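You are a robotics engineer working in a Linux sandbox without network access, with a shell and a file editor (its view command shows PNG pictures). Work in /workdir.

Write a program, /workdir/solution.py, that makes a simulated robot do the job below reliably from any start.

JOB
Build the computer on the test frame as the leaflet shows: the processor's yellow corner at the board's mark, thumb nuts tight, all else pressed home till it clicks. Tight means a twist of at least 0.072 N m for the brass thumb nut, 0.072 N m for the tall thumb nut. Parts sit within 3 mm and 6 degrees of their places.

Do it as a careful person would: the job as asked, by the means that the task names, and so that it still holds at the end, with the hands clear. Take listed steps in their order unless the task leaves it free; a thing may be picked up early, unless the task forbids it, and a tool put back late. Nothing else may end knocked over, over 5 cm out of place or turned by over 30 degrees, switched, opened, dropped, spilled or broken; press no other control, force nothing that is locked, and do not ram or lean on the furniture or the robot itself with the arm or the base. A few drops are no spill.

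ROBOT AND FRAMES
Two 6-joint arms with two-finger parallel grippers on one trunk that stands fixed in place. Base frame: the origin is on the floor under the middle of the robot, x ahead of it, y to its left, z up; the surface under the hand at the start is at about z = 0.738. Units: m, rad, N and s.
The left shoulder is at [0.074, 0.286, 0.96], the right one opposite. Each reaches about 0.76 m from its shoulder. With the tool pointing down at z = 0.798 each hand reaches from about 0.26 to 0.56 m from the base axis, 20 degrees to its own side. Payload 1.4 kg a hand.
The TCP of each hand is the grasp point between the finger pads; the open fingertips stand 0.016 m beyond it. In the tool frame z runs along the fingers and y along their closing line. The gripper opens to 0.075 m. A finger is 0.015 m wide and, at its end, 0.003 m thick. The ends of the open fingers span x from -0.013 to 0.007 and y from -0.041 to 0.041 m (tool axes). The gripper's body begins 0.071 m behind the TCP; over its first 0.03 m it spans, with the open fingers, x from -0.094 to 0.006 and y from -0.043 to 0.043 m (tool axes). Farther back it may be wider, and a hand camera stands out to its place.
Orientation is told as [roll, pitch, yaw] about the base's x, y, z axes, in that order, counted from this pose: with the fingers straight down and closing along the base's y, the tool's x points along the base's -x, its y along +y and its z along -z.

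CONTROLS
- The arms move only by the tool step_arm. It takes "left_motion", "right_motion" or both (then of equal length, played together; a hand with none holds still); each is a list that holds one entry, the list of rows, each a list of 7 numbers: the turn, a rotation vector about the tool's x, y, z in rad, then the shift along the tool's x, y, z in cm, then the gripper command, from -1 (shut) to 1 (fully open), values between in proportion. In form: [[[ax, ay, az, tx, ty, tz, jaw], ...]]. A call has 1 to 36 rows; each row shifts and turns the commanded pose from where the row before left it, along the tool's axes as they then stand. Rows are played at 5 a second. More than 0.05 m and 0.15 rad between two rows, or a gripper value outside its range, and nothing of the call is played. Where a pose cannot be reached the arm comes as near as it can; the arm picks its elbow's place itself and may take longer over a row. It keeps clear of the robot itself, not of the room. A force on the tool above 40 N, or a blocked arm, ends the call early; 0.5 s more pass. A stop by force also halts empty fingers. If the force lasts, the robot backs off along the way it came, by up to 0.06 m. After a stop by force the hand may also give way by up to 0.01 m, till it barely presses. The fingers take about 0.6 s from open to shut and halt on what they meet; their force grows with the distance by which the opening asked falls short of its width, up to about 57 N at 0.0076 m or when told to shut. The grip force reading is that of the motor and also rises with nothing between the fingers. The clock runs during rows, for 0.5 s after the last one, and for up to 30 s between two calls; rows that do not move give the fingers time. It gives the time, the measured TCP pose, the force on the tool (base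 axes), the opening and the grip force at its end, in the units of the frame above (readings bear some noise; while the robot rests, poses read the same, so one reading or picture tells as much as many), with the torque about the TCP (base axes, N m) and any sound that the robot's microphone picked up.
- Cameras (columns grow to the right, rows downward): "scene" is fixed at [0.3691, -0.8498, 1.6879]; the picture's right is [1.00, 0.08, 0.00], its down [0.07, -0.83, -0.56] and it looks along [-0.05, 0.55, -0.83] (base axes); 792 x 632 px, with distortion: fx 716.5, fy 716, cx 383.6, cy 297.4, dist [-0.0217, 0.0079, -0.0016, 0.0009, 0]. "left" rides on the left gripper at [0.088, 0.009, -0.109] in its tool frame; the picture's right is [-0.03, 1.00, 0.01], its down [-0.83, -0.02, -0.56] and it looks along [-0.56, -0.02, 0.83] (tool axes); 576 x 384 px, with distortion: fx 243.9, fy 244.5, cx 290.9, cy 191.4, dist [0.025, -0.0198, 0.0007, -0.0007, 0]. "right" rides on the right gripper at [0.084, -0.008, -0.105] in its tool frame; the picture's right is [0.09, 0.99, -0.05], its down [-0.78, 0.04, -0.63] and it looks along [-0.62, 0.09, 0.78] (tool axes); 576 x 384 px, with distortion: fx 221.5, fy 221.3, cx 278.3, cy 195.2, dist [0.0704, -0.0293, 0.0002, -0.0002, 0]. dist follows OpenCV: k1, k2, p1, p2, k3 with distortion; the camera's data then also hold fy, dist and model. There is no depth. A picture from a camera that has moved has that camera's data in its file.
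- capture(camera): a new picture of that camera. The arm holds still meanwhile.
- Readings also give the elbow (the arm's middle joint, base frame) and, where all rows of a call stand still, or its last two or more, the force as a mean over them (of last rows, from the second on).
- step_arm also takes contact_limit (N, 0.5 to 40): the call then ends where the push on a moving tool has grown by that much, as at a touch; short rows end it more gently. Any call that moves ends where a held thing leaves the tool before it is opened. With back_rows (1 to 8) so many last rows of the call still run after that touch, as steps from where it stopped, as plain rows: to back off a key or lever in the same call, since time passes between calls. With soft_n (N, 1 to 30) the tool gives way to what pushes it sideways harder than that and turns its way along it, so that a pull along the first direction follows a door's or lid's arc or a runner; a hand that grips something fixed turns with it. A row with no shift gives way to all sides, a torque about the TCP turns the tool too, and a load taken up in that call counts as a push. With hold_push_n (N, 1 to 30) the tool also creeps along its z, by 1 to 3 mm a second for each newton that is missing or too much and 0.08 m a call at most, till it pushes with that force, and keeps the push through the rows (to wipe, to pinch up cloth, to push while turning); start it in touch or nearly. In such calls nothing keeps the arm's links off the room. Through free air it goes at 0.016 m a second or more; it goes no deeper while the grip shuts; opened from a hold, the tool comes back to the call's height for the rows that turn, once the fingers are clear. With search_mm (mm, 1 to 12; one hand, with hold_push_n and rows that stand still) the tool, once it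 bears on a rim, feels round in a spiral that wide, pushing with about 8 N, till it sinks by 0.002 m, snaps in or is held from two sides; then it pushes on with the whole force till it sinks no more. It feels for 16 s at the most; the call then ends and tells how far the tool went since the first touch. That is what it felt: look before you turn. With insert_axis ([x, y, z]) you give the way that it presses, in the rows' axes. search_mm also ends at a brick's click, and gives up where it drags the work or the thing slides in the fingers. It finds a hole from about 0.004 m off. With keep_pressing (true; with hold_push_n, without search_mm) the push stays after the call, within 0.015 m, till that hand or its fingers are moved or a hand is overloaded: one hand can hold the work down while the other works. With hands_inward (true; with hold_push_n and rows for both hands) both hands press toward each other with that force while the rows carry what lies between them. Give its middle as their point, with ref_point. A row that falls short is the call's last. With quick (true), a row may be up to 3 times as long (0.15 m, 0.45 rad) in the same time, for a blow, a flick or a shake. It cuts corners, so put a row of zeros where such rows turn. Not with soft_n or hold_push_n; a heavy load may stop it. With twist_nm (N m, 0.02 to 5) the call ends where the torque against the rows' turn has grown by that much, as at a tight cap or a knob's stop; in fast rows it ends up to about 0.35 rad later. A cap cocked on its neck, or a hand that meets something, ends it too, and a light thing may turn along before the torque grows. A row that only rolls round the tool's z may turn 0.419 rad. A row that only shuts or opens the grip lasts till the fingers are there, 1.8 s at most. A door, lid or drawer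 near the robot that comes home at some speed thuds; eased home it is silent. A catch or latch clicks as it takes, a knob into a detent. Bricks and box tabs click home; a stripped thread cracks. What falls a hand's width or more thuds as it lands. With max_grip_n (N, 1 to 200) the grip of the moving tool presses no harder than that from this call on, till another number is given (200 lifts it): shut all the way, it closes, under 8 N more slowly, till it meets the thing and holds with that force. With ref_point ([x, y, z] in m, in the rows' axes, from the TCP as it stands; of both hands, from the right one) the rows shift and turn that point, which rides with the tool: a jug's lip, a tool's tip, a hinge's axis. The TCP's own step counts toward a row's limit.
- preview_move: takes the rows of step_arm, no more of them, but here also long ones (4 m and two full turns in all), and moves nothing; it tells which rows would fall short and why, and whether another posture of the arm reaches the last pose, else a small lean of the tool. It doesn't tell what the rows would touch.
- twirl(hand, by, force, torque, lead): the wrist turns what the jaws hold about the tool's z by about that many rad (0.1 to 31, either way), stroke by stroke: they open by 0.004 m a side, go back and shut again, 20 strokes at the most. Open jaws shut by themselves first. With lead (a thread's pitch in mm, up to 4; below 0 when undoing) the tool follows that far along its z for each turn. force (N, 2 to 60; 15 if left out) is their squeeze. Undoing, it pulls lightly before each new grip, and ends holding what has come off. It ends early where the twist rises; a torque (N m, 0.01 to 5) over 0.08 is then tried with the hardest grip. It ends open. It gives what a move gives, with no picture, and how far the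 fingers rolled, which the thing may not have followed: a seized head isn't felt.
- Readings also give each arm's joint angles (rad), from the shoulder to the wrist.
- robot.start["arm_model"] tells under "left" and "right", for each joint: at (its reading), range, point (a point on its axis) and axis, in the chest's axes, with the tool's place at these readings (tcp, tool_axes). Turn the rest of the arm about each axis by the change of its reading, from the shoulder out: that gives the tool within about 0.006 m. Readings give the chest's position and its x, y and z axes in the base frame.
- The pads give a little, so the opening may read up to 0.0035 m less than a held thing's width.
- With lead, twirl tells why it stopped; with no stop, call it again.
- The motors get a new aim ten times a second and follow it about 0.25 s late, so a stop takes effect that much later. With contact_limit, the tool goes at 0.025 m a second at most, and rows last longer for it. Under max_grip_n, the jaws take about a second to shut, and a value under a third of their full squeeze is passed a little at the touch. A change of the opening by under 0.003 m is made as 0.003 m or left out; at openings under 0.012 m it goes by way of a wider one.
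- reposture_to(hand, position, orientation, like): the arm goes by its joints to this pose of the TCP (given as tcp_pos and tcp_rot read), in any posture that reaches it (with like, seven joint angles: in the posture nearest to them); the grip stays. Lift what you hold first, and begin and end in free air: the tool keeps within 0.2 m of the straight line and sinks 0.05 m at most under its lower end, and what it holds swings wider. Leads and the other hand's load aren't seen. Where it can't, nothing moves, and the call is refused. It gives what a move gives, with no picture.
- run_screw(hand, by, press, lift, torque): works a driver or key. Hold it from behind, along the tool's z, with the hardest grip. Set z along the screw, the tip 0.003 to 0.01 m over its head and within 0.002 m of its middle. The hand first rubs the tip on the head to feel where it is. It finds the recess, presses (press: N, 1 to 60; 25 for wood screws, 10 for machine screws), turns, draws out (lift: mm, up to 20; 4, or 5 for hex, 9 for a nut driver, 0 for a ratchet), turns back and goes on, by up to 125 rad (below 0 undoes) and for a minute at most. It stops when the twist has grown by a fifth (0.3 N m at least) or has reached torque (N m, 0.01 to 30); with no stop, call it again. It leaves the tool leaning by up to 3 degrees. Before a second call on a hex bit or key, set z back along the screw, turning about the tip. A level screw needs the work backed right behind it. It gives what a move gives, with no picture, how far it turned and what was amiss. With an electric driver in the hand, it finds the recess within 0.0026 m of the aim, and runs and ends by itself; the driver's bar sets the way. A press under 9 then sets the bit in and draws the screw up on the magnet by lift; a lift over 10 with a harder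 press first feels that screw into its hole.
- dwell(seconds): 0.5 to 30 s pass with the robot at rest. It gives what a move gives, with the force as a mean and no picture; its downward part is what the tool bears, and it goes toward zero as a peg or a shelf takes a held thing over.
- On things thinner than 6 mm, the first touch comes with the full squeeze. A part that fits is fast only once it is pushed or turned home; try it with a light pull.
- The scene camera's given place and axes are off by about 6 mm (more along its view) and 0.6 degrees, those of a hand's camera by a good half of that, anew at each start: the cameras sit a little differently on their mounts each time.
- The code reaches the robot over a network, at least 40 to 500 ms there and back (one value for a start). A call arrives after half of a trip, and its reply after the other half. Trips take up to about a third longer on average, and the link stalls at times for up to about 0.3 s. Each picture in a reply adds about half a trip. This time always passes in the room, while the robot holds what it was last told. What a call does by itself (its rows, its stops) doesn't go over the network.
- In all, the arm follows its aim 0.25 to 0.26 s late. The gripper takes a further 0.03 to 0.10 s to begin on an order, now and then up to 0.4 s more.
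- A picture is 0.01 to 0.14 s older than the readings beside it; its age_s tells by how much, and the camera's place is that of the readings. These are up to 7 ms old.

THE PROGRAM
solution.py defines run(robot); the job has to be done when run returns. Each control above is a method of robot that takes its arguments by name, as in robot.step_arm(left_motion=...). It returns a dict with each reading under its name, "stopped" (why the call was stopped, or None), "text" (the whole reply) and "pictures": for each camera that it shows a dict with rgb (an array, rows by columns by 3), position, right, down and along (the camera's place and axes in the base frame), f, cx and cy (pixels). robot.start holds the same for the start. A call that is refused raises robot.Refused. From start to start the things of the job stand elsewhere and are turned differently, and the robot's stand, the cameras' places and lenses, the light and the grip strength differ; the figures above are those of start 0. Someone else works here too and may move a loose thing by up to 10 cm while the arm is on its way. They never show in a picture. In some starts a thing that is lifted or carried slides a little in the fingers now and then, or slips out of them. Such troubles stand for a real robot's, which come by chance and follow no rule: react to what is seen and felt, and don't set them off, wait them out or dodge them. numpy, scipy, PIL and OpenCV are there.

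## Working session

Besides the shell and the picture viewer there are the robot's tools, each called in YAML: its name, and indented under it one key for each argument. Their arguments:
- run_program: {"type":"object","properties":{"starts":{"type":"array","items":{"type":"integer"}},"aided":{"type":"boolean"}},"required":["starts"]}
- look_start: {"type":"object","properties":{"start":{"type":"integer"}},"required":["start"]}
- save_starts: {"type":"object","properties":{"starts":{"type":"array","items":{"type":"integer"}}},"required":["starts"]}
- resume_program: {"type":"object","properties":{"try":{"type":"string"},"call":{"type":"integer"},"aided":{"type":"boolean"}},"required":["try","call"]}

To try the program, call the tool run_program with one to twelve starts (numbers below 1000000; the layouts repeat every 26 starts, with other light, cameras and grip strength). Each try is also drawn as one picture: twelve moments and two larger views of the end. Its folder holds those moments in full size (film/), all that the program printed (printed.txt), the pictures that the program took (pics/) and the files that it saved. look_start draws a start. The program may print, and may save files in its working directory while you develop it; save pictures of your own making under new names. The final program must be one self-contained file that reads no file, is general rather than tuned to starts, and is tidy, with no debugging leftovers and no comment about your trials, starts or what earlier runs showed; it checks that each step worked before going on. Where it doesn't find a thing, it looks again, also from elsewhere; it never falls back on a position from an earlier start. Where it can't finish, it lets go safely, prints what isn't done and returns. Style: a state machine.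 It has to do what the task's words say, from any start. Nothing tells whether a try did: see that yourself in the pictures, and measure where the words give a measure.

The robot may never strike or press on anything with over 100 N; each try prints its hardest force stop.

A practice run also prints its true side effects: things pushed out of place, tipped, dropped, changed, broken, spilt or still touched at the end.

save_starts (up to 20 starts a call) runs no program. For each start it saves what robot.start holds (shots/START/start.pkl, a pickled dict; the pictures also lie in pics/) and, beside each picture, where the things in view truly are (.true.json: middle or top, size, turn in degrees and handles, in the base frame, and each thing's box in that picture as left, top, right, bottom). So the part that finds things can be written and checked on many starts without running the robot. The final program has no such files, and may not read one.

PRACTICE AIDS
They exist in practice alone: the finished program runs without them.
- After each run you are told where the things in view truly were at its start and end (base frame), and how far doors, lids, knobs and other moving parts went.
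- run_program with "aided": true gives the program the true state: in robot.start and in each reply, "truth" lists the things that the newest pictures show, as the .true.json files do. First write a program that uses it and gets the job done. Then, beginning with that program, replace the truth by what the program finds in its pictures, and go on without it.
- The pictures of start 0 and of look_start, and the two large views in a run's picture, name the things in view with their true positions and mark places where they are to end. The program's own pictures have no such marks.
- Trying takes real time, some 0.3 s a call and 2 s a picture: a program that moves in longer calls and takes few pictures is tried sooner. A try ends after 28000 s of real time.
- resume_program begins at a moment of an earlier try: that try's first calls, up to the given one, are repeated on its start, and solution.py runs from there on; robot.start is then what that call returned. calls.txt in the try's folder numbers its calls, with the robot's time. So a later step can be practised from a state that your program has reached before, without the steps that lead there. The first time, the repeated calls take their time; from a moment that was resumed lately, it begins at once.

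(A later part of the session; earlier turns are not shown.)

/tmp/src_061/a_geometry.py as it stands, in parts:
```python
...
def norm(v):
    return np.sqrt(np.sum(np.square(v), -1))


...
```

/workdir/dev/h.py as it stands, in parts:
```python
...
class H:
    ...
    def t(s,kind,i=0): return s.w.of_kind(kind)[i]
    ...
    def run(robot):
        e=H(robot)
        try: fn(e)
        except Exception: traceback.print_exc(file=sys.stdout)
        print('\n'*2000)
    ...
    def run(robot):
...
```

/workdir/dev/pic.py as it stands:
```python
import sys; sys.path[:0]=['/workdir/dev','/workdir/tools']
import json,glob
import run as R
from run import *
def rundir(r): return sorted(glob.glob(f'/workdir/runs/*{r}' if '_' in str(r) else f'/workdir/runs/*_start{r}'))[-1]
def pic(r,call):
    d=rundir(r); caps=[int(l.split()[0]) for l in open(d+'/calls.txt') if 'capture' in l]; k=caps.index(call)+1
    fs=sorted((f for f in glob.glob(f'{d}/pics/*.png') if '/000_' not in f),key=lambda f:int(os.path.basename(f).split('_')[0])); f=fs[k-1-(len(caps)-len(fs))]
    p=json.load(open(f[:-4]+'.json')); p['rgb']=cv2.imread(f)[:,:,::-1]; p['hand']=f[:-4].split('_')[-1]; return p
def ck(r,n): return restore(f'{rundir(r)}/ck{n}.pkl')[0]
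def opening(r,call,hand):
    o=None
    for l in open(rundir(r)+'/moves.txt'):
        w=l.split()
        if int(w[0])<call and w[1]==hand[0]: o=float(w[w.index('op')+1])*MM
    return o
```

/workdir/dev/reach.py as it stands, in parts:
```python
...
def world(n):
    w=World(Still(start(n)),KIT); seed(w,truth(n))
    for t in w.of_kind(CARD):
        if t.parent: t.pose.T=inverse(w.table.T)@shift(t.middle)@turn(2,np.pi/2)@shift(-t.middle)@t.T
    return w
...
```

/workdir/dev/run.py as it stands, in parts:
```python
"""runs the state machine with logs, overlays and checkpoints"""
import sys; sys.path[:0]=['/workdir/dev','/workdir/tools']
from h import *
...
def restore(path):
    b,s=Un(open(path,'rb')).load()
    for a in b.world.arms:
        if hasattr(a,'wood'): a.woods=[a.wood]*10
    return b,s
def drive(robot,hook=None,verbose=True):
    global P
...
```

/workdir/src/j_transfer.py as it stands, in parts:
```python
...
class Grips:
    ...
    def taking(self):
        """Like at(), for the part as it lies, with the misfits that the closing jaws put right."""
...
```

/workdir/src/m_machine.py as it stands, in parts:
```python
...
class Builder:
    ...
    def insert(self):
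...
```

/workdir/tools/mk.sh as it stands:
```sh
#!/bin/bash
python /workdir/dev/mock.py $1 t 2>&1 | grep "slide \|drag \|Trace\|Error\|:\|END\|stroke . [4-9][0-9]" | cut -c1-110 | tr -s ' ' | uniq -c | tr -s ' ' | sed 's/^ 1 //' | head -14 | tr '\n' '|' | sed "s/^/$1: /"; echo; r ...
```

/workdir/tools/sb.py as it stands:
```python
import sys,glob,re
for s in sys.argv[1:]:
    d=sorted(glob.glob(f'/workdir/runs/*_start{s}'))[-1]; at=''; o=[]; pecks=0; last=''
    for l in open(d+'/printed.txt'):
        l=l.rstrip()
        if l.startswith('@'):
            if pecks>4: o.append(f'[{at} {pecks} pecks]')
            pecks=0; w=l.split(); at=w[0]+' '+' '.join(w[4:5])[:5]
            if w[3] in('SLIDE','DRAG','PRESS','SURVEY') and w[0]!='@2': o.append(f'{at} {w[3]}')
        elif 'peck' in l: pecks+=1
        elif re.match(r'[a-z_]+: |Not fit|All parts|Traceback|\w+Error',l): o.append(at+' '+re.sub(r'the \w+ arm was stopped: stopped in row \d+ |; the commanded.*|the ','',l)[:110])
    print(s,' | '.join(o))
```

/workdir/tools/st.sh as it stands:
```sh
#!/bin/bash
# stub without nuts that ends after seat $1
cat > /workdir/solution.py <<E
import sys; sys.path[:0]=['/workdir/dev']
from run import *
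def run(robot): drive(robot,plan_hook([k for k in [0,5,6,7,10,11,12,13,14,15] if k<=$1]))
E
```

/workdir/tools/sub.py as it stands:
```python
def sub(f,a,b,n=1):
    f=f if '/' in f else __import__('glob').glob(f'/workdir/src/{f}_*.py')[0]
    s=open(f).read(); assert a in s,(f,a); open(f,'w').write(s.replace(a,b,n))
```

```bash
cd /workdir && cat src/g_arm.py
```

```text
# ---------------------------------------------------------------------------------------------
# One arm: where it truly is, and how to move it against its friction
# ---------------------------------------------------------------------------------------------

FULL_OPENING = 0.075
ROW_SHIFT, ROW_TURN, ROWS_PER_CALL = 0.045, 0.135, 36
JOINT_SIGNS = {"left": np.array([-1, 1, 1, 1, 1, 1]), "right": np.array([1, 1, 1, 1, -1, -1])}
JOINT_ZEROS = np.array([0, 0, 1, 1, 1, 0]) * np.pi / 2
BIAS_LIMITS = np.array([4, 16, 18, 20, 15, 8]) * 1e-3
JOINT_LEAD, TOOL_LEAD = 0.45, 0.62  # rad by which a command may lead before the robot takes the arm for blocked
POSE_NOISE = (1.3, 0.16)  # of the tool's turn (rad) and place (m), for each radian of noise in the joint angles
GREY_PATCH = np.array([(6, y, z) for y in range(-30, 31, 2) for z in range(-85, -74, 2)]) * MM


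class Setback(Exception):
    """A step did not work out and has to be tried again."""


def camera_pose(picture):
    u, _, v = np.linalg.svd(np.c_[picture["right"], picture["down"], picture["along"]])
    return pose(u @ v, picture["position"])


class Arm:
    """q holds the angles that the motors read. All poses passed in or out are true ones."""

    UNFORESEEN = np.array([1.6, 0.7, 0.8, 1.1, 1.0, 0.8]) * 1e-3

    def __init__(self, robot, hand, belief, trunk):
        self.robot, self.hand, self.trunk = robot, hand, trunk
        self.base = UnknownPose(belief, inverse(trunk.T) @ shift(SHOULDER[hand]), spread((0.3, 0.3, 0.05), 2))
        self.mount = UnknownPose(belief, np.eye(4), spread(0.4, 4.0))
        self.offsets = Unknown(belief, np.zeros(6), [0.015, 0.015, 0.015, 0.035, 0.035, 0.035])
        self.sag = Unknown(belief, np.array([0, 0.8, 0.8, 5, 3, 0]) * 1e-3, np.array([0, 0.4, 0.5, 2, 3, 0]) * 1e-3)
        self.lash = Unknown(belief, np.array([2.8, 1.2, 0.1, 0.3, 0.8, 0.8]) * 1e-3, 0.5e-3)
        self.unforeseen = Unknown(belief, np.zeros(6), self.UNFORESEEN)
        self.side, self.bias, self.effort, self.band_gain = np.zeros(6), np.zeros(6), np.zeros(6), np.ones(6)
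        self.q, self.heard, self.jaws, self.squeeze = None, "", FULL_OPENING, 200
        self.weight, self.load_middle, self.calls, self.synced, self.balked = 0.0, np.zeros(3), 0, 0, []
        self.take(robot.start)
        self.command, self.stopped = self.read_pose(), False
        picture = self.capture()
        self.mount.T = inverse(self.command) @ camera_pose(picture)
        view = View(picture, 1, None)
        grey = view.rgb[view.cells(view.project(apply(inverse(self.mount.T), GREY_PATCH)))].mean(0)
        self.tint = (grey / grey.mean()) ** 0.9
        self.woods = [View(picture, self.tint, None).wood]

    def read_pose(self):
        axes = Rotation.from_euler("xyz", self.reply[self.hand + "_tcp_rot"]).as_matrix()
        return pose(axes, self.reply[self.hand + "_tcp_pos"]) @ DOWN

    def take(self, reply):
        """Note a reply. Its coarse joint angles are refined by its tool pose."""
        self.reply, self.opening = reply, reply[self.hand + "_opening"]
        self.heard += reply["text"]
        q = (np.delete(reply[self.hand + "_joint angles"], 2) - JOINT_ZEROS) * JOINT_SIGNS[self.hand]
        J, miss = jacobian(self.hand, q), to_twist(inverse(tool_pose(self.hand, q)) @ self.read_pose())
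        q = q + J.T @ np.linalg.solve(J @ J.T + np.diag(np.repeat(POSE_NOISE, 3) ** 2), miss)
        if self.q is not None:
            moved = q - self.q
            self.side = np.clip(self.side + moved / 0.004, -1, 1)
            self.fade(np.exp(-abs(moved) / np.array([0.02, 0.15, 0.15, 0.15, 0.15, 0.15]) - 0.05))
        self.q = q

    def fade(self, kept):
        """Keep only these shares of the errors that belong to one posture."""
        self.unforeseen.value *= kept
        self.unforeseen.derive(kept[:, None] * self.unforeseen.J)
        self.unforeseen.loosen(np.diag((1 - kept ** 2) * self.UNFORESEEN ** 2))

    def capture(self):
        reply = self.robot.capture(camera=self.hand)
        self.heard += reply["text"]
        return reply["pictures"][self.hand]

    def errors(self, q, side):
        """True angles less read ones."""
        load = gravity_torques(self.hand, q) - self.effort
        return self.offsets.value + self.sag.value * load - self.lash.value * side + self.unforeseen.value

    def footing(self):
        return self.trunk.placed() @ self.base.placed() @ shift(-SHOULDER[self.hand])

    def placed(self):
        true = self.q + self.errors(self.q, self.side)
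        J = (self.offsets.J + (gravity_torques(self.hand, self.q) - self.effort)[:, None] * self.sag.J
             - self.side[:, None] * self.lash.J + self.unforeseen.J)
        return self.footing() @ Placed(tool_pose(self.hand, true), jacobian(self.hand, true) @ J)

    @property
    def T(self):
        return self.pose_at(self.q + self.errors(self.q, self.side))

    def camera(self):
        return self.placed() @ self.mount.placed()

    def pose_at(self, angles):
        return self.footing().T @ tool_pose(self.hand, angles)

    def angles(self, T):
        return joints_for(self.hand, inverse(self.footing().T) @ T)[0]

    def room(self, T):
        """The room (rad) that is left to the arm's limits at pose(s) T."""
        q, room = joints_for(self.hand, inverse(self.footing().T) @ T)
        q = q - self.offsets.value
        return np.minimum(room, np.minimum(q - LOWEST, HIGHEST - q).min(-1))

    def nearest(self, T):
        """Pose(s) as close to T as the arm's limits allow."""
        return self.pose_at(np.clip(self.angles(T), LOWEST + self.offsets.value + 0.02, HIGHEST + self.offsets.value - 0.02))

    def unswung(self, T, point):
        """T tipped a little about a point, so that the first joint, which has much play, need not move."""
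        def tipped(angle):
            return shift(point) @ from_twist(np.r_[angle * outward, 0, 0, 0]) @ shift(-point) @ T

        outward, swing = unit((point - SHOULDER[self.hand]) * (1, 1, 0)), self.angles(T)[0]
        angle = 0.01 * (self.angles(self.T)[0] - swing) / (self.angles(tipped(0.01))[0] - swing)
        return tipped(angle) if abs(angle) < 0.025 else T

    def nodded(self, T, heights):
        """T raised by the second joint alone, which leaves the others at rest."""
        reach = norm((T[:3, 3] - SHOULDER[self.hand])[:2])
        return self.pose_at(self.angles(T) - np.outer(heights, np.eye(6)[1]) / reach)

    def band(self, q):
        """How far the command has to lead a joint to keep it sliding."""
        load = abs(gravity_torques(self.hand, q) - self.effort)
        return self.band_gain * (np.array([3.8, 2, 1, 6.5, 7, 6.5]) + np.array([0, 1.1, 1, 1, 1, 0]) * load) * 1e-3

    def efforts(self, T, force=0 * UP, lever=0 * UP):
        """Joint torques with which the tool at T bears its load, and pushes with a force at the end of a lever."""
        moment = np.cross(lever, force) + np.cross(T[:3, :3] @ self.load_middle, self.weight * UP)
        return jacobian(self.hand, self.angles(T)).T @ (np.array([moment, force + self.weight * UP]) @ T[:3, :3]).ravel()

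    def strength(self, T, point):
        """How hard the tool at T can push down at a point."""
        lead, q = (self.efforts(T, -UP, point - T[:3, 3]) - self.efforts(T)) / STIFFNESS, self.angles(T) - self.offsets.value
        room = np.clip(np.where(lead > 0, HIGHEST - q, q - LOWEST) - 0.02, 0, JOINT_LEAD)
        return min(*room / np.maximum(abs(lead), 1e-6), TOOL_LEAD / norm(jacobian(self.hand, q)[:3] @ lead))

    def lead(self):
        return joints_for(self.hand, self.command)[0] - self.q

    def send(self, commands, quick=False):
        """Play rows that take the commanded pose through these joint angles."""
        aims, last = [], joints_for(self.hand, self.command)[0]
        for q in np.clip(commands, LOWEST + 0.005, HIGHEST - 0.005):
            for count in itertools.count(1):
                poses = tool_pose(self.hand, np.linspace(last, q, count + 1))
                steps = to_twist(inverse(poses[:-1]) @ poses[1:])
                if norm(steps[:, :3]).max() < ROW_TURN * (3 if quick else 1) and norm(steps[:, 3:]).max() < ROW_SHIFT:
                    break
            aims += list(poses[1:])
            last = q
        for first in range(0, len(aims), ROWS_PER_CALL):
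            rows = []
            for aim in aims[first:first + ROWS_PER_CALL]:
                step = to_twist(inverse(self.command) @ aim)
                step = np.r_[step[:3].round(3), step[3:].round(4)]
                self.command = self.command @ from_twist(step)
                rows.append([*step[:3].tolist(), *(step[3:] * 100).tolist(), 2 * self.jaws / FULL_OPENING - 1])
            self.calls += 1
            self.take(self.robot.step_arm(**{self.hand + "_motion": [rows]}, max_grip_n=self.squeeze, quick=quick))
            if self.reply["stopped"] or "out of reach" in self.reply["text"]:
                why = self.reply["stopped"] or "out of reach"
                self.command, self.effort, self.stopped = tool_pose(self.hand, self.q), np.zeros(6), True
                raise Setback(f"the {self.hand} arm was stopped: {why}")

    @contextlib.contextmanager
    def venturing(self, T):
        """Remember a pose as one to avoid if the move to it fails."""
        self.balked.append(self.angles(T))
        yield
        self.balked.pop()

    def resync(self):
        """Make sure of the commanded pose after the robot has moved it by itself."""
        here = tool_pose(self.hand, self.q)
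        self.take(self.robot.reposture_to(
            hand=self.hand, position=here[:3, 3].tolist(),
            orientation=Rotation.from_matrix((here @ DOWN)[:3, :3]).as_euler("xyz").tolist(),
            like=np.insert(self.q * JOINT_SIGNS[self.hand] + JOINT_ZEROS, 2, 0).tolist()))
        self.command, self.stopped = here, False

    def course(self, poses, force=0 * UP):
        """Commands that lead the joints through poses; the angles to be read at the end; and how far each joint will
        have gone by then since it last turned back."""
        self.effort = self.efforts(self.T, force)
        last, side = self.q + self.errors(self.q, self.side), self.side
        strain = np.clip((self.lead() - self.bias - self.effort / STIFFNESS) / self.band(self.q), -1, 1)
        commands, travel = [], np.zeros(6)
        for T, true in zip(poses, self.angles(np.array(poses))):
            step, last, self.effort = true - last, true, self.efforts(T, force)
            travel = np.where(step * travel < 0, 0, travel) + step
            strain, side = (np.clip(state + step / 0.0015, -1, 1) for state in (strain, side))
            q = true - self.errors(true, side)
            strain[0] *= abs(travel[0]) > 0.0005
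            commands.append(q + self.bias + self.band(q) * strain + self.effort / STIFFNESS)
        return commands, q, travel

    def follow(self, poses, free=True, quick=False):
        """Go through poses, one a row. In free air, learn from what is left of the way."""
        commands, q, travel = self.course(poses)
        self.send(commands, quick)
        if free:
            miss = np.clip(q - self.q, -0.02, 0.02) * (abs(travel) > 0.003)
            self.bias = np.clip(self.bias + 0.3 * miss, -BIAS_LIMITS, BIAS_LIMITS)
            lagging = np.clip(miss * np.sign(travel) / self.band(q), -1, 1) * (abs(travel) > 0.01)
            self.band_gain = np.clip(self.band_gain + 0.05 * lagging, 0.5, 1.8)

    def line(self, T, step=0.015, free=True):
        self.follow(straight(self.T, T, step), free)

    def settle(self, T, aside, above, tries=6):
        """Correct until the tool rests at T, within so many millimetres."""
        for _ in range(tries):
            here = self.T
            miss = (here[:3, 3] - T[:3, 3]) / (aside, aside, above)
            if norm(miss) < MM and norm(to_twist(inverse(here) @ T)[:3]) < 0.012:
                return
            self.follow([T])

    def exert(self, T, force, point, before=()):
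        """Push with a force at a point, about a pose that is reached through some others."""
        commands, true = self.course(before)[0] if len(before) else [], self.angles(T)
        self.effort = self.efforts(T, force, point - T[:3, 3])
        yielding = np.clip(3 * np.linalg.solve(jacobian(self.hand, true), np.r_[0, 0, 0, unit(force) @ T[:3, :3]]), -1, 1)
        self.send([*commands, true - self.errors(true, self.side) + self.bias + self.band(true) * yielding + self.effort / STIFFNESS])

    def haul(self, T, force):
        """Go straight to T, pushing with a force all the way."""
        self.send(self.course(straight(self.T, T, 0.005), force)[0])

    def relax(self):
        """Take the strain out of the joints, so that a jolt does not move them."""
        self.effort = np.zeros(6)
        self.send([self.q + self.bias])

    def grip(self, opening, squeeze=200):
        self.jaws, self.squeeze = float(np.clip(opening, 0, FULL_OPENING)), squeeze
        self.weight *= not opening
        self.send([self.q + self.lead()])
```

```bash
cd /workdir && python - <<'E'
import sys; sys.path.insert(0,'/workdir/tools')
from sub import sub
sub('/workdir/dev/run.py','''    return b,s
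def drive''','''    for t in b.world.things: t.evidence=np.r_[t.evidence,np.full(len(t.kind.lookalikes)-len(t.evidence),t.evidence.min())]
    return b,s
def drive''')
E
tools/mk.sh 5; for s in 369 378 364; do python tools/sb.py $s; done; grep -n "^@" runs/061_start369/printed.txt | tail -32 | cut -c1-90
```

```text
5: END @284 t472 real15 |
369 @124 proce PRESS | @321 memor insert: (right hand): force on tool passed its limit at 44 N (readings are from after stop) | @404 memor PRESS | @430 memor PRESS | @460 memor check: memory module does not sit on its seat | @616 netwo PRESS | @649 netwo check: network card does not sit on its seat | @666 netwo SURVEY
378 @108 proce take: jaws stopped at 31.1 mm on processor | @159 proce PRESS | @226 heat insert: (right hand): held thing left tool | @245 heat SURVEY | @436 boot take: boot stick is not where it was | @454 memor take: memory module is not where it was | @466 memor take: memory module is not where it was | @504 memor insert: memory module has slid too far in fingers | @602 memor PRESS | @636 memor check: memory module does not sit on its seat
364 @116 proce insert: processor does not go into its seat | [@116 proce 28 pecks] | @228 proce take: jaws stopped at 0.0 mm on processor | @252 proce plan: no way brings processor to its seat | @262 proce take: jaws stopped at 31.4 mm on processor
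186:@379 t535 real859 INSERT memory module 
199:@403 t565 real896 CHECK memory module 
202:@404 t565 real897 PRESS memory module 
215:@429 t587 real926 CHECK memory module 
218:@430 t587 real927 PRESS memory module 
231:@460 t616 real961 CHECK memory module 
239:@465 t625 real970 RECOVER memory module 
242:@471 t632 real974 FIND memory module 
244:@475 t643 real985 CHOOSE  
245:@475 t643 real985 PLAN memory module 
246:@475 t643 real985 TAKE memory module 0.3 R-10[0,0,23]=
253:@487 t658 real998 INSERT memory module 
269:@514 t691 real1043 CHECK memory module 
270:@514 t691 real1043 CHOOSE  
271:@514 t691 real1043 PLAN boot stick 
272:@514 t691 real1044 TAKE boot stick 0.1 R0[0,0,33]=
279:@533 t712 real1056 INSERT boot stick 
294:@561 t747 real1121 CHECK boot stick 
295:@561 t747 real1121 CHOOSE  
296:@561 t747 real1121 PLAN network card 
297:@561 t747 real1126 TAKE network card 7.3 R110[4,26,22]=L50[0,-5,36]=
304:@576 t770 real1140 HAND_OVER network card 
312:@592 t791 real1161 PLAN network card 
313:@592 t791 real1161 INSERT network card 
323:@615 t824 real1208 CHECK network card 
326:@616 t824 real1210 PRESS network card 
338:@649 t865 real1251 CHECK network card 
346:@654 t878 real1263 RECOVER network card 
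348:@658 t883 real1268 FIND network card 
349:@666 t903 real1290 SURVEY network card 
351:@729 t1002 real1364 CHOOSE  
352:@729 t1002 real1364 FIND network card 
```

resume_program:
  try: "061_start369"
  call: 616
  aided: true

```text
start 369: the program ran to its end; ended at 888 s after 56 calls; force stops 1, the hardest at 44 N; side effects: none; picture: runs/062_start369/film.png
truly, at the start (base frame, m): test frame middle [0.476, -0.232, 0.749], turned -119.0 degrees; mainboard middle [0.616, -0.018, 0.747], turned -137.0 degrees; processor middle [0.231, -0.306, 0.745], turned -134.0 degrees; heat sink middle [0.333, -0.639, 0.749], turned 153.0 degrees; brass thumb nut middle [0.19, -0.366, 0.738], turned 71.0 degrees; brass thumb nut middle [0.448, 0.066, 0.738], turned 2.0 degrees; brass thumb nut middle [0.452, 0.132, 0.738], turned -129.0 degrees; brass thumb nut middle [0.619, 0.129, 0.738], turned 99.0 degrees; storage module middle [0.106, -0.472, 0.739], turned 75.0 degrees; tall thumb nut middle [0.274, -0.477, 0.738], turned 110.0 degrees; tall thumb nut middle [0.394, 0.037, 0.738], turned -141.0 degrees; cooling fan middle [0.324, -0.155, 0.739], turned 18.0 degrees; fan guard middle [0.296, -0.411, 0.737], turned 156.0 degrees; memory module middle [0.397, -0.446, 0.751], turned 65.0 degrees; memory module middle [0.425, -0.459, 0.751], turned 65.0 degrees; network card middle [0.523, -0.517, 0.736], turned -57.0 degrees
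truly, at the end (base frame, m): test frame middle [0.476, -0.232, 0.749], turned -119.0 degrees; mainboard middle [0.477, -0.231, 0.771], turned -119.0 degrees; heat sink middle [0.489, -0.233, 0.782], turned -119.0 degrees; brass thumb nut middle [0.19, -0.366, 0.738], turned 71.0 degrees; brass thumb nut middle [0.448, 0.066, 0.738], turned 2.0 degrees; brass thumb nut middle [0.452, 0.132, 0.738], turned -129.0 degrees; brass thumb nut middle [0.619, 0.129, 0.738], turned 99.0 degrees; storage module middle [0.459, -0.295, 0.765], turned -118.0 degrees; tall thumb nut middle [0.274, -0.477, 0.738], turned 110.0 degrees; tall thumb nut middle [0.394, 0.037, 0.738], turned -141.0 degrees; cooling fan middle [0.489, -0.233, 0.8], turned 152.0 degrees; fan guard middle [0.489, -0.233, 0.807], turned -29.0 degrees; memory module middle [0.447, -0.215, 0.774], turned -119.0 degrees; memory module middle [0.427, -0.204, 0.774], turned -119.0 degrees; network card middle [0.512, -0.172, 0.78], turned -119.0 degrees; yellow boot stick middle [0.412, -0.196, 0.781], turned -119.0 degrees
```

```bash
cd /workdir; grep -v "^$" runs/062_start369/printed.txt | cut -c1-130 | head -50; grep -n "^@" runs/061_start378/printed.txt | sed -n '/@4[3-9][0-9]/p;/@5[0-9][0-9]/p' | cut -c1-100
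```

```text
resume (np.float64(0.15999999999999973), '/workdir/runs/061_start369/ck615.pkl', 615)
@615 t824 real0 CHECK network card 
     #616 l mainb q53 s3; test  q79 s0; netwo q56 s14
   sits [-98.   41.8 -20.5   0.1  -0.4   2.6]
@616 t824 real2 PRESS network card 
   presser R 20.0 7.7 0.2
     #620 r mainb q56 s5; netwo q60 s1
     #625 r mainb q58 s26; netwo q56 s13
     #628 r mainb q52 s18; netwo q50 s14
     #635 r netwo q42 s2
   press 9.0 [0.7 0.1 0.4] [3.2, 1.6, 11.2]
   press 15.0 [1.1 0.4 0.6] [1.8, 0.9, 15.9]
   press 20.0 [1.2 0.2 1. ] [-4.1, -1.2, 19.8]
   press 24.0 [ 0.3 -0.4 -0. ] [-1.5, -0.4, 24.7]
   press 27.0 [-0.6  0.3 -1.6] [0.3, 0.9, 27.5]
   press 30.0 [-1.4 -0.4 -4.8] [0.4, 0.5, 31.3]
   press 33.0 [-2.1 -1.  -4.9] [0.1, 1.4, 33.5]
   rub [1.8 0.3 0.8]
   rub [-0.9 -1.5  0.1]
   rub [ 0.2 -0.2  0.6]
   rub [ 0.4 -0.2 -0.1]
   rub [-0.6 -1.5  1.2]
   rub [ 0.5 -0.4  0.1]
   rub [0.2 0.2 0.9]
   rub [-1.2 -1.1 -0. ]
   rub [ 0.2 -0.4  0.2]
   press 9.0 [0.9 0.7 0.2] [-4.2, -2.4, 10.6]
   press 15.0 [1.  1.1 0.5] [-4.6, -2.2, 15.8]
   !! 662 ['heard: snap']
   press 20.0 [2.1 1.4 0.1] [0.5, -0.3, 20.3]
@667 t880 real61 CHECK network card 
@667 t880 real61 CHOOSE  
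@667 t880 real61 TIDY network card 
@667 t880 real61 FINISH network card 
All parts are fitted.
END @671 t888 real64 
172:@436 t841 real1067 CHECK fan guard 
173:@436 t841 real1067 CHOOSE  
174:@436 t841 real1067 PLAN boot stick 
175:@436 t841 real1068 TAKE boot stick 2.6 R0[0,0,33]_L10[0,0,33]=
178:@438 t847 real1072 RECOVER boot stick 
181:@444 t857 real1078 FIND boot stick 
183:@448 t867 real1086 CHOOSE  
184:@448 t867 real1086 PLAN memory module 
188:@454 t884 real1102 TAKE memory module 12.7 R-5[0,0,25]=L-90[-45,0,19]=R-30[25,0,23]=
191:@456 t896 real1108 RECOVER memory module 
194:@462 t906 real1114 FIND memory module 
196:@466 t916 real1121 CHOOSE  
197:@466 t916 real1121 PLAN memory module 
198:@466 t916 real1127 TAKE memory module 17.8 R65[0,0,25]=L-25[45,0,25]=R110[-45,0,19]=L5[0,0,25]=
201:@468 t927 real1133 RECOVER memory module 
204:@474 t940 real1141 FIND memory module 
206:@478 t950 real1148 CHOOSE  
207:@478 t950 real1148 PLAN memory module 
210:@482 t962 real1155 TAKE memory module 6.1 R-40[25,0,23]=
219:@504 t994 real1188 INSERT memory module 
233:@536 t1046 real1268 RECOVER memory module 
237:@549 t1086 real1301 CHOOSE  
238:@549 t1086 real1301 FIND memory module 
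240:@557 t1105 real1317 CHOOSE  
241:@557 t1105 real1317 PLAN memory module 
242:@557 t1105 real1318 TAKE memory module 5.7 R-30[25,0,23]=
249:@573 t1131 real1336 INSERT memory module 
```

resume_program:
  try: "061_start378"
  call: 444
  aided: true

```text
start 378: the program ran to its end; ended at 972 s after 46 calls; force stops 0; side effects: none; picture: runs/063_start378/film.png
truly, at the start (base frame, m): test frame middle [0.53, 0.086, 0.767], turned -75.0 degrees; mainboard middle [0.57, 0.368, 0.764], turned 72.0 degrees; processor middle [0.707, -0.233, 0.762], turned -59.0 degrees; heat sink middle [0.454, -0.216, 0.766], turned -85.0 degrees; brass thumb nut middle [0.417, 0.37, 0.756], turned -21.0 degrees; brass thumb nut middle [0.425, -0.332, 0.756], turned -122.0 degrees; brass thumb nut middle [0.405, -0.401, 0.756], turned -76.0 degrees; brass thumb nut middle [0.417, 0.26, 0.756], turned -82.0 degrees; storage module middle [0.38, -0.213, 0.756], turned 42.0 degrees; tall thumb nut middle [0.397, 0.035, 0.755], turned -126.0 degrees; tall thumb nut middle [0.395, 0.307, 0.755], turned 41.0 degrees; cooling fan middle [0.427, -0.103, 0.756], turned 49.0 degrees; fan guard middle [0.56, -0.439, 0.754], turned 168.0 degrees; memory module middle [0.573, -0.126, 0.769], turned 79.0 degrees; memory module middle [0.61, -0.145, 0.769], turned -96.0 degrees; network card middle [0.531, -0.311, 0.754], turned -30.0 degrees
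truly, at the end (base frame, m): test frame middle [0.53, 0.086, 0.767], turned -75.0 degrees; mainboard middle [0.53, 0.086, 0.789], turned -75.0 degrees; processor middle [0.54, 0.093, 0.78], turned -75.0 degrees; heat sink middle [0.539, 0.094, 0.799], turned 105.0 degrees; brass thumb nut middle [0.417, 0.37, 0.756], turned -21.0 degrees; brass thumb nut middle [0.425, -0.332, 0.756], turned -122.0 degrees; brass thumb nut middle [0.405, -0.401, 0.756], turned -76.0 degrees; brass thumb nut middle [0.417, 0.26, 0.756], turned -82.0 degrees; storage module middle [0.561, 0.028, 0.782], turned 106.0 degrees; tall thumb nut middle [0.397, 0.035, 0.755], turned -126.0 degrees; tall thumb nut middle [0.395, 0.307, 0.755], turned 41.0 degrees; cooling fan middle [0.539, 0.094, 0.818], turned 106.0 degrees; fan guard middle [0.539, 0.094, 0.825], turned -164.0 degrees; memory module middle [0.585, -0.129, 0.764], turned 84.0 degrees; memory module middle [0.611, -0.146, 0.769], turned -96.0 degrees; network card middle [0.531, -0.311, 0.754], turned -30.0 degrees
```

```bash
cd /workdir && grep -v "^$" runs/063_start378/printed.txt | cut -c1-130 | head -70; cat tools/o.py | head -20
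```

```text
resume (np.float64(0.07799999999999184), '/workdir/runs/061_start378/ck444.pkl', 444)
@444 t858 real0 FIND boot stick 
   found [ 554. -226.  755.] up [-0. -1. -0.] w0.67 cinf
@448 t867 real6 CHOOSE  
@448 t867 real6 PLAN memory module 
     #450 r slott q70 s8; memor q43 s55
     #452 r slott q77 s8; memor NO q35 s89
     #454 r slott q54 s5; memor NO q28 s55
@454 t884 real15 TAKE memory module 5.7 R-40[25,0,23]=
     #456 r slott q61 s4; mainb -; netwo -; memor NO q22 s8
take: the memory module is not where it was
@456 t892 real19 RECOVER memory module 
     #460 r mainb q66 s24
     #462 r slott q72 s2
@462 t902 real24 FIND memory module 
   found [ 578. -134.  764.] up [-0.   0.9 -0.5] w0.33 c378
@466 t911 real31 CHOOSE  
@466 t911 real31 PLAN memory module 
plan: no way brings the memory module to its seat
@466 t911 real36 RECOVER memory module 
     #470 r mainb q67 s11
     #472 r slott q72 s6
@472 t928 real43 FIND memory module 
   found [ 575. -149.  769.] up [-0. -0.  1.] w0.66 c0
@476 t937 real50 CHOOSE  
@476 t937 real50 PLAN memory module 
     #478 r slott q68 s2; memor q57 s125
     #480 r slott q76 s3; memor NO q33 s14
     #482 r slott q64 s3; memor NO q36 s15
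@482 t957 real61 TAKE memory module 13.1 R-5[0,0,25]=L-90[-45,0,19]=R-30[25,0,23]=
     #484 r slott q69 s87; mainb -; netwo q59 s23; memor NO q35 s19
take: the memory module is not where it was
@484 t962 real64 RECOVER memory module 
     #488 r mainb q70 s2
     #490 r slott q68 s28
END @490 t972 real69 
"""o.py cols scale run:call[:x,y,half] ... -> v/a.png"""
import sys,glob,cv2,numpy as np
c,s=int(sys.argv[1]),float(sys.argv[2]); ims=[]
for a in sys.argv[3:]:
    r,n,*k=a.split(':'); d=sorted(glob.glob(f'/workdir/runs/*{r}' if '_' in r else f'/workdir/runs/*_start{r}'))[-1]; im=cv2.imread(f'{d}/o{int(n):03d}.jpg')
    if k: x,y,h=map(int,k[0].split(',')); im=cv2.getRectSubPix(im,(3*h,2*h),(x,y))
    im=cv2.resize(im,(int(576*s),int(384*s)),interpolation=cv2.INTER_AREA); cv2.putText(im,f'{r}:{n}',(4,14),0,.5,(0,255,255),1); ims.append(im)
while len(ims)%c: ims.append(ims[0]*0)
cv2.imwrite('/workdir/v/a.png',np.vstack([np.hstack(ims[i:i+c]) for i in range(0,len(ims),c)]))
```

```bash
cd /workdir && cat tools/raw.py | head; python tools/raw.py 3 0.8 063_start378:450:288,192,70 063_start378:452:288,192,70 063_start378:454:288,192,70 063_start378:464:288,192,70 063_start378:466:288,192,70 063_start378:484:288,192,100; ls runs/063_start378/pics | head -3
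```

```text
"""raw.py cols scale run:call[:x,y,half] ... (x,y,half in overlay pixels) -> v/a.png"""
import sys; sys.path[:0]=['/workdir/dev']
from pic import *
c,s=int(sys.argv[1]),float(sys.argv[2]); ims=[]
for a in sys.argv[3:]:
    r,n,*k=a.split(':'); im=cv2.resize(View(pic(r,int(n)),1,None).rgb[:,:,::-1].clip(0,255),None,fx=2,fy=2,interpolation=cv2.INTER_CUBIC); im=(255*(im.clip(0,255)/255)**.75).astype(np.uint8)
    if k: x,y,h=map(int,k[0].split(',')); im=cv2.getRectSubPix(im,(3*h,2*h),(x,y))
    im=cv2.resize(im,(int(576*s),int(384*s)),interpolation=cv2.INTER_AREA if im.shape[1]>576*s else cv2.INTER_CUBIC); cv2.putText(im,f'{r}:{n}',(4,14),0,.5,(0,255,255),1); ims.append(im)
while len(ims)%c: ims.append(ims[0]*0)
cv2.imwrite('/workdir/v/a.png',np.vstack([np.hstack(ims[i:i+c]) for i in range(0,len(ims),c)]))
492_right.json
492_right.png
494_right.json
```

```bash
cd /workdir && python tools/raw.py 3 0.7 061_start378:450:576,384,130 061_start378:452:576,384,130 061_start378:454:576,384,130 061_start378:464:576,384,130 061_start378:466:576,384,130 061_start378:476:576,384,130
```

```text
(no output)
```

View /workdir/v/a.png

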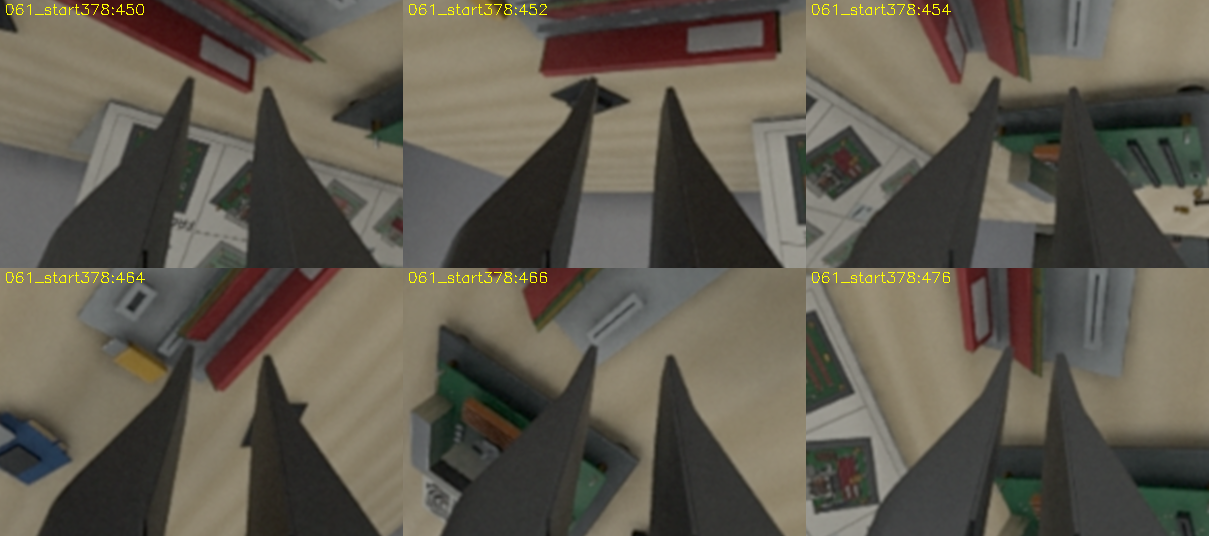

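```bash
cd /workdir && python - <<'E'
import sys; sys.path.insert(0,'/workdir/tools')
from sub import sub
sub('m','''            return -30 if isinstance(thing.parent, Arm) else norm(thing.middle - seat.T[:3, 3] * (thing.kind in NUTS))
''','''            distance = norm(thing.middle - seat.T[:3, 3] * (thing.kind in NUTS))
            return -30 if isinstance(thing.parent, Arm) else distance + min(0.1 * sum(thing.failures.values()), 1)
''')
sub('m','''        if remote and thing.parent is world.table and not (thing.kind.perch and self.leg):''',
'''        if (remote or np.isinf(route.taking.min())) and thing.parent is world.table and not (thing.kind.perch and self.leg):''')
E
sed -i 's/plan_hook(\(.*\)))$/plan_hook(\1,limit=12))/' solution.py; cat solution.py
```

```text
import sys; sys.path[:0]=['/workdir/dev']
from run import *
def run(robot): drive(robot,plan_hook([k for k in [0,5,6,7,10,11,12,13,14,15] if k<=15],limit=12))
```

resume_program:
  try: "061_start378"
  call: 444
  aided: true

```text
start 378: the program ran to its end; ended at 1556 s after 340 calls; force stops 0; side effects: none; picture: runs/064_start378/film.png
truly, at the start (base frame, m): test frame middle [0.53, 0.086, 0.767], turned -75.0 degrees; mainboard middle [0.57, 0.368, 0.764], turned 72.0 degrees; processor middle [0.707, -0.233, 0.762], turned -59.0 degrees; heat sink middle [0.454, -0.216, 0.766], turned -85.0 degrees; brass thumb nut middle [0.417, 0.37, 0.756], turned -21.0 degrees; brass thumb nut middle [0.425, -0.332, 0.756], turned -122.0 degrees; brass thumb nut middle [0.405, -0.401, 0.756], turned -76.0 degrees; brass thumb nut middle [0.417, 0.26, 0.756], turned -82.0 degrees; storage module middle [0.38, -0.213, 0.756], turned 42.0 degrees; tall thumb nut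 middle [0.397, 0.035, 0.755], turned -126.0 degrees; tall thumb nut middle [0.395, 0.307, 0.755], turned 41.0 degrees; cooling fan middle [0.427, -0.103, 0.756], turned 49.0 degrees; fan guard middle [0.56, -0.439, 0.754], turned 168.0 degrees; memory module middle [0.573, -0.126, 0.769], turned 79.0 degrees; memory module middle [0.61, -0.145, 0.769], turned -96.0 degrees; network card middle [0.531, -0.311, 0.754], turned -30.0 degrees
truly, at the end (base frame, m): test frame middle [0.53, 0.086, 0.767], turned -75.0 degrees; mainboard middle [0.531, 0.086, 0.789], turned -75.0 degrees; heat sink middle [0.541, 0.093, 0.799], turned 105.0 degrees; brass thumb nut middle [0.417, 0.37, 0.756], turned -21.0 degrees; brass thumb nut middle [0.425, -0.332, 0.756], turned -122.0 degrees; brass thumb nut middle [0.405, -0.401, 0.756], turned -76.0 degrees; brass thumb nut middle [0.417, 0.26, 0.756], turned -82.0 degrees; storage module middle [0.562, 0.028, 0.782], turned 106.0 degrees; tall thumb nut middle [0.397, 0.035, 0.755], turned -126.0 degrees; tall thumb nut middle [0.395, 0.307, 0.755], turned 41.0 degrees; cooling fan middle [0.541, 0.093, 0.818], turned 106.0 degrees; fan guard middle [0.541, 0.093, 0.825], turned -164.0 degrees; memory module middle [0.457, -0.129, 0.764], turned 75.0 degrees; memory module middle [0.498, 0.077, 0.792], turned -75.0 degrees; network card middle [0.531, -0.311, 0.754], turned -30.0 degrees; yellow boot stick middle [0.499, -0.261, 0.753], turned 101.0 degrees
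```

```bash
cd /workdir && grep -v "^$" runs/064_start378/printed.txt | grep -v "^     #\|CHOOSE\|press\|peck" | cut -c1-110 | head -90
```

```text
resume (np.float64(0.07799999999999184), '/workdir/runs/061_start378/ck444.pkl', 444)
@444 t858 real0 FIND boot stick 
   found [ 554. -226.  755.] up [-0. -1. -0.] w0.66 cinf
@448 t867 real7 PLAN memory module 
@450 t873 real11 TAKE memory module 6.2 R-40[25,0,23]=
take: the jaws stopped at 0.0 mm on the memory module
@466 t897 real26 RECOVER memory module 
@473 t909 real34 FIND memory module 
   found [ 573. -139.  766.] up [-0.   0.9  0.5] w0.64 c520
@477 t919 real41 PLAN memory module 
   slide R 25.0 49.8 [  0.  -0. -34.] 4.6 2.1 0.5
@477 t919 real42 SLIDE slotted stand 
@496 t949 real61 PLAN memory module 
@496 t949 real65 TAKE memory module 8.2 R-35[45,0,25]=
   loose 47.6 -0.3 0.0
   loose 43.6 -1.3 7.6
   held [-0.   0.1 -1.5] c208
@518 t988 real93 INSERT memory module 
@533 t1012 real117 CHECK memory module 
   sits [-10.9  21.7  -3.1   0.4  -0.5   1.7]
@534 t1012 real118 PRESS memory module 
   !! 556 ['heard: snap']
@562 t1054 real154 CHECK memory module 
@562 t1054 real154 PLAN memory module 
   drag [-62.6 -41.4] 14.0 9.0 40.0 503.1
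@562 t1054 real155 DRAG memory module 
   down [ -7.2  -3.3 -19.1] [-9.2, -3.1, 10.6]
   drawn [-64.4 -39.4 -19. ] [5.4, 2.8, 0.3]
@575 t1083 real172 FIND memory module 
   found [ 484. -170.  770.] up [-0.  0.  1.] w0.47 c392
@579 t1093 real179 PLAN memory module 
@579 t1093 real180 TAKE memory module 2.7 R-25[0,0,25]=
take: the memory module is not where it was
@581 t1099 real183 RECOVER memory module 
@591 t1121 real194 FIND memory module 
@599 t1143 real210 SURVEY memory module 
   scale 0.939 missing []
@660 t1262 real287 PLAN memory module 
   slide R 20.0 49.8 [-53.4 -33.2  38.5] 18.8 16.7 0.4
@666 t1296 real302 SLIDE slotted stand 
@689 t1332 real326 PLAN memory module 
plan: no way brings the memory module to its seat
@689 t1332 real327 RECOVER memory module 
@695 t1344 real333 FIND memory module 
   found [ 518. -140.  764.] up [-0.   0.9 -0.4] w0.61 c620
@699 t1350 real338 PLAN memory module 
   drag [-73.7  14.1] 20.0 9.0 40.0 555.9
@699 t1350 real339 DRAG memory module 
   down [ 0.3  0.3 -0.8] [-0.9, -1.1, 5.6]
   drawn [-71.2  13.    0.8] [5.0, 0.0, 1.6]
@708 t1370 real349 FIND memory module 
   found [ 457. -128.  756.] up [ 0.  1. -0.] w0.73 c1688
@718 t1399 real368 PLAN memory module 
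   drag [-46.5  18.4] 26.0 4.5 56.0 430.7
@718 t1399 real370 DRAG memory module 
   down [2.3 1.3 5. ] [2.0, 0.5, 0.6]
   drawn [-48.4  19.3   1.7] [3.6, 0.0, 1.5]
@727 t1431 real385 FIND memory module 
   found [ 459. -127.  755.] up [-0.  1. -0.] w0.42 c494
@731 t1440 real392 PLAN memory module 
@731 t1440 real392 TAKE memory module 12.0 R120[48,0,16]=L25[0,0,25]=~14
take: the jaws stopped at 0.0 mm on the memory module
@750 t1472 real410 RECOVER memory module 
@761 t1494 real423 FIND memory module 
   found [ 461. -128.  762.] up [ 0.   1.  -0.3] w0.60 c500
@765 t1503 real430 PLAN memory module 
   drag [-44.9 -60.1] 56.0 6.0 40.0 464.8
@765 t1503 real431 DRAG memory module 
   down [ 0.7  0.  -0.9] [-3.2, -1.8, 7.8]
   drawn [-35.  -63.5   3. ] [4.7, 1.5, 1.2]
@774 t1526 real442 FIND memory module 
END @784 t1555 real461 
```

```bash
cd /workdir && tools/st.sh 15 && tools/mk.sh 7 && cat src/i_motion.py
```

```text
7: drag [-70.6 -25.4] 38.0 4.5 56.0 40.8|slide L 20.0 21.5 [-19.9 29.4 17. ] 15.4 2.2 1.6|END @368 t631 real28 |


# ---------------------------------------------------------------------------------------------
# Keeping clear of things, travelling, and choosing from where to look
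# ---------------------------------------------------------------------------------------------

TRUNK_BLOCKS = np.array([[(-0.1, -0.455, 0.795), (0.186, 0.455, 0.854)], [(-0.1, -0.08, 0.77), (0.18, 0.08, 1.3)],
                         *[(place - (0.06, 0.06, 0.1), place + (0.06, 0.06, 0.04)) for place in SHOULDER.values()]])
FINGER_ROWS = [(14.7, -5.8, 5.3, 1.3, 1.3), (11, -7.5, 5.3, 1.5, 1.5), (5, -10.6, 5.2, 1.9, 1.9), (-1, -15.3, 5, 2.4, 2.4),
               (-8, -20.6, 4.4, 3.3, 3), (-16, -28.5, 3.8, 4.6, 3.8), (-26, -41, 2, 7.8, 5.7), (-39, -57, 0, 12, 8)]
HAND_BLOCKS = np.array([[[-50, -42, -43], [8, 42, 16]], [[-98, -48, -210], [8, 48, -43]], [[8, -25, -140], [110, 25, -92]]]) * MM


def hand_balls(arm, opening):
    """Middles and radii of balls that cover a hand, in the tool's axes."""
    balls = [(x, side * (opening / MM / 2 + y), z, radius) for z, x0, x1, y, radius in FINGER_ROWS
             for x in np.linspace(x0, x1, 5) for side in (-1, 1)]
    balls += [(x, y, z, 15) for x in (-84, -58, -33, -8) for y in (-32, 0, 32) for z in (-60, -88) if y or z < -70]
    balls += [(-44, 0, z, 40) for z in (-120, -155, -190)]
    camera = arm.mount.T[:3, 3] / MM + (6, 0, -8)
    balls += [(*camera, 20), (*(camera - (30, 0, 5)), 12), (*(camera - (60, 0, 10)), 12)]
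    return np.array(balls) * MM


def forearm(arm, T):
    """The pose of an arm's forearm when its hand is at T, and a block that covers it."""
    return arm.footing().T @ link_poses(arm.hand, arm.angles(T))[2], np.array([[[-0.07, -0.08, -0.05], [0.32, 0.08, 0.13]]])


def part_balls(shape):
    """Points all over the underside and the top of a part's bounding box."""
    counts = np.ceil((shape.high - shape.low) / 0.02).astype(int) + 1
    axes = [np.linspace(*span) for span in zip(shape.low, shape.high, counts)]
    return np.array([(*point, 0) for point in itertools.product(*axes)])


class Clutter:
    """The table, what else its chart shows, and sets of blocks, each set with its pose."""

    def __init__(self, level, groups, chart=None):
        self.level, self.groups, self.chart = level, groups, chart

    @classmethod
    def around(cls, world, arm=None, but=()):
        """All that is in the way of an arm; given none, the other hand is left out."""
        groups = [(np.eye(4), TRUNK_BLOCKS)]
        groups += [(thing.T, thing.shape.blocks) for thing in world.known(but) if thing.parent is not arm]
        if arm:
            other = world.other(arm)
            groups += [(other.T, HAND_BLOCKS + [[-0.02], [0.02]]), forearm(other, other.T)]
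        return cls(world.level, groups, world.chart)

    def gap(self, poses, balls, enough=0.03):
        """For each pose, the least distance of balls that ride on it from the clutter."""
        middles = apply(poses, balls[:, :3])
        radii = np.broadcast_to(balls[:, 3], middles.shape[:-1])
        gaps = np.minimum(middles[..., 2] - self.level - radii, enough)
        if self.chart:
            gaps = np.minimum(gaps, self.chart.to_strange[self.chart.cells(middles)] - radii)
        for T, blocks in self.groups:
            local = (middles - T[:3, 3]) @ T[:3, :3]
            near = np.maximum(blocks[:, 0].min(0) - local, local - blocks[:, 1].max(0)).max(-1) - radii < gaps
            points, least = local[near], np.inf
            for low, high in blocks if len(points) else ():
                outside = np.maximum(low - points, points - high)
                least = np.minimum(least, norm(np.maximum(outside, 0)) + np.minimum(outside.max(-1), 0))
            gaps[near] = np.minimum(gaps[near], least - radii[near])
        return gaps.min(-1)


def load_balls(world, arm):
    balls, held = hand_balls(arm, arm.opening), world.held_by(arm)
    if held:
        points = part_balls(held.shape)
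        balls = np.vstack([balls, np.c_[apply(held.pose.T, points[:, :3]), points[:, 3]]])
    return balls


def inward(arm, T):
    return unit((SHOULDER[arm.hand] - T[..., :3, 3]) * (1, 1, 0))


def remoteness(T):
    """How far pose(s) lie from the nearer shoulder, seen from above."""
    return np.min([norm(T[..., :2, 3] - place[:2]) for place in SHOULDER.values()], 0)


def lifted(arm, T, height):
    """T raised to a height, and drawn toward the shoulder as far as the arm's reach makes necessary."""
    rise = max(height - T[2, 3], 0)
    for share, back in itertools.product((1, 0.6, 0.3), (0, 0.02, 0.04, 0.07, -0.03)):
        above = shift(share * rise * UP + back * inward(arm, T)) @ T
        if abs(back) <= 0.6 * share * rise and arm.room(above) > 0.015:
            return above
    return arm.nearest(raised(T, rise))


def travel(world, arm, goal):
    """Take the hand to a pose by the lowest way that is clear. An idle hand's command creeps, and is renewed first."""
    if world.other(arm).calls > arm.synced + 40:
        arm.synced = world.other(arm).calls
        arm.resync()
    clutter, balls, start = Clutter.around(world, arm), load_balls(world, arm), arm.T
    ends = clutter.gap(np.array([start, goal]), balls)
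    best, best_spare, best_gap, bulge = None, -np.inf, -np.inf, np.clip(2 - abs(np.linspace(-2, 2, 25)), 0, 1)[:, None]
    for tuck, height in itertools.product((0, 0.07, -0.07, 0.14), world.level + np.array([0, 0.1, 0.14, 0.19, 0.25, 0.32])):
        up, over = lifted(arm, start, height), lifted(arm, goal, height)
        across = arm.pose_at(np.linspace(arm.angles(up), arm.angles(over), 25))
        across = arm.nearest(shift(tuck * bulge * inward(arm, across)) @ across)
        length = norm(np.diff(apply(across, balls[:, :3]), axis=0)).sum(0).max()
        gap = clutter.gap(across, balls).min()
        spare = gap - min(0.025, ends.min() - 0.004 + 0.1 * length)
        if spare > best_spare + 0.001:
            best, best_spare, best_gap = [up, *across[3:-1:3], over] if tuck else [up, over], spare, gap
        if spare >= 0:
            break
    if best_gap < min(0.003, ends.min() - 0.012):
        raise Setback(f"no clear way for the {arm.hand} hand")
    *way, over = best
    eased = arm.pose_at(arm.angles(over) + np.clip(arm.angles(way[-1]) - arm.angles(over), -0.03, 0.03))
    arm.follow([*straight(start, way[0], 0.025), *way, eased, *straight(over, goal, 0.025), goal])


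def park(world, arm):
    """Take a hand out of the way, to its own side."""
    outward = np.sign(SHOULDER[arm.hand][1])
    rest = shift(SHOULDER[arm.hand]) @ turn(2, outward) @ shift((0.22, 0, 0.03)) @ DOWN
    if norm(arm.T[:3, 3] - rest[:3, 3]) > 0.03:
        travel(world, arm, rest)


def make_way(world, arm, goal):
    """Park the other hand if it is anywhere near this one's way to a pose."""
    other = world.other(arm)
    way = arm.pose_at(np.linspace(arm.angles(arm.T), arm.angles(goal), 8))[:, :2, 3]
    reaching = np.linspace(SHOULDER[other.hand], other.T[:3, 3], 8)[:, :2]
    if norm(way[:, None] - reaching).min() < 0.27:
        park(world, other)


def go(world, arm, goal):
    make_way(world, arm, goal)
    travel(world, arm, goal)


def hidden(world, thing, eyes):
    """For each of some places, the share of a thing's corners that other things or the hand that holds it hide."""
    bodies = [(one.shape, one.T) for one in world.known([thing]) if norm(one.middle - thing.middle) < 0.1 + one.shape.radius]
    bodies.append((SHOULDER_BAR, np.eye(4)))
    if isinstance(thing.parent, Arm):
        bodies.append((Shape(finger_solids(thing.parent.opening) + palm_solids(thing.parent.opening)), thing.parent.T))
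    corners = apply(raised(thing.T, 0.002), np.array(list(itertools.product(*zip(thing.shape.low, thing.shape.high)))))
    return np.array([np.mean(np.max([shape.cast(apply(inverse(T), eye[None])[0], (corners - eye) @ T[:3, :3])[0]
                                     for shape, T in bodies], 0) > 1.02) for eye in eyes])


def vantage(world, arm, point, distance, preference, thing=None):
    """The cost of the best pose from which a hand's camera has a point, or a thing there, in view; and that pose.

    preference gives the cost of each direction of view."""
    leans = turn(1, -np.arange(-30, 61, 15) * DEG)[:, None] @ turn(0, np.array([0, -0.4, 0.4]))
    hands = (yaws(24)[:, None] @ leans.reshape(-1, 4, 4) @ DOWN).reshape(-1, 4, 4)
    cameras = hands @ arm.mount.T
    directions = cameras[:, :3, :3] @ unit(np.array([0, -0.33, 1]))
    stretches = np.array([1, 1.2, 1.45, 1.75, 2.1])[:, None]
    poses = shift(point - cameras[:, :3, 3] - distance * stretches[..., None] * directions) @ hands
    angles = arm.angles(poses)
    way = abs(angles - arm.q) @ np.array([0.3, 0.1, 0.1, 0.1, 0.3, 0.1]) + sum(3 * np.exp(-3 * norm(angles - q) ** 2) for q in arm.balked)
    costs = np.where(arm.room(poses) > 0.1, preference(directions) + 2 * (stretches - 1) + way, np.inf).ravel()
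    poses, order = poses.reshape(-1, 4, 4), np.argsort(costs)[:np.isfinite(costs).sum()]
    clutter, balls = Clutter.around(world, arm if thing and thing.parent is world.other(arm) else None), load_balls(world, arm)
    clear = (k for batch in np.array_split(order, len(order) // 50 + 1) for k in batch[clutter.gap(poses[batch], balls) > 0.022])
    clear = list(itertools.islice(clear, 150 if thing else 1))
    if not clear:
        return np.inf, None
    costs = costs[clear] + (4 * hidden(world, thing, (poses[clear] @ arm.mount.T)[:, :3, 3]) if thing else 0)
    return costs.min(), poses[clear[costs.argmin()]]
```

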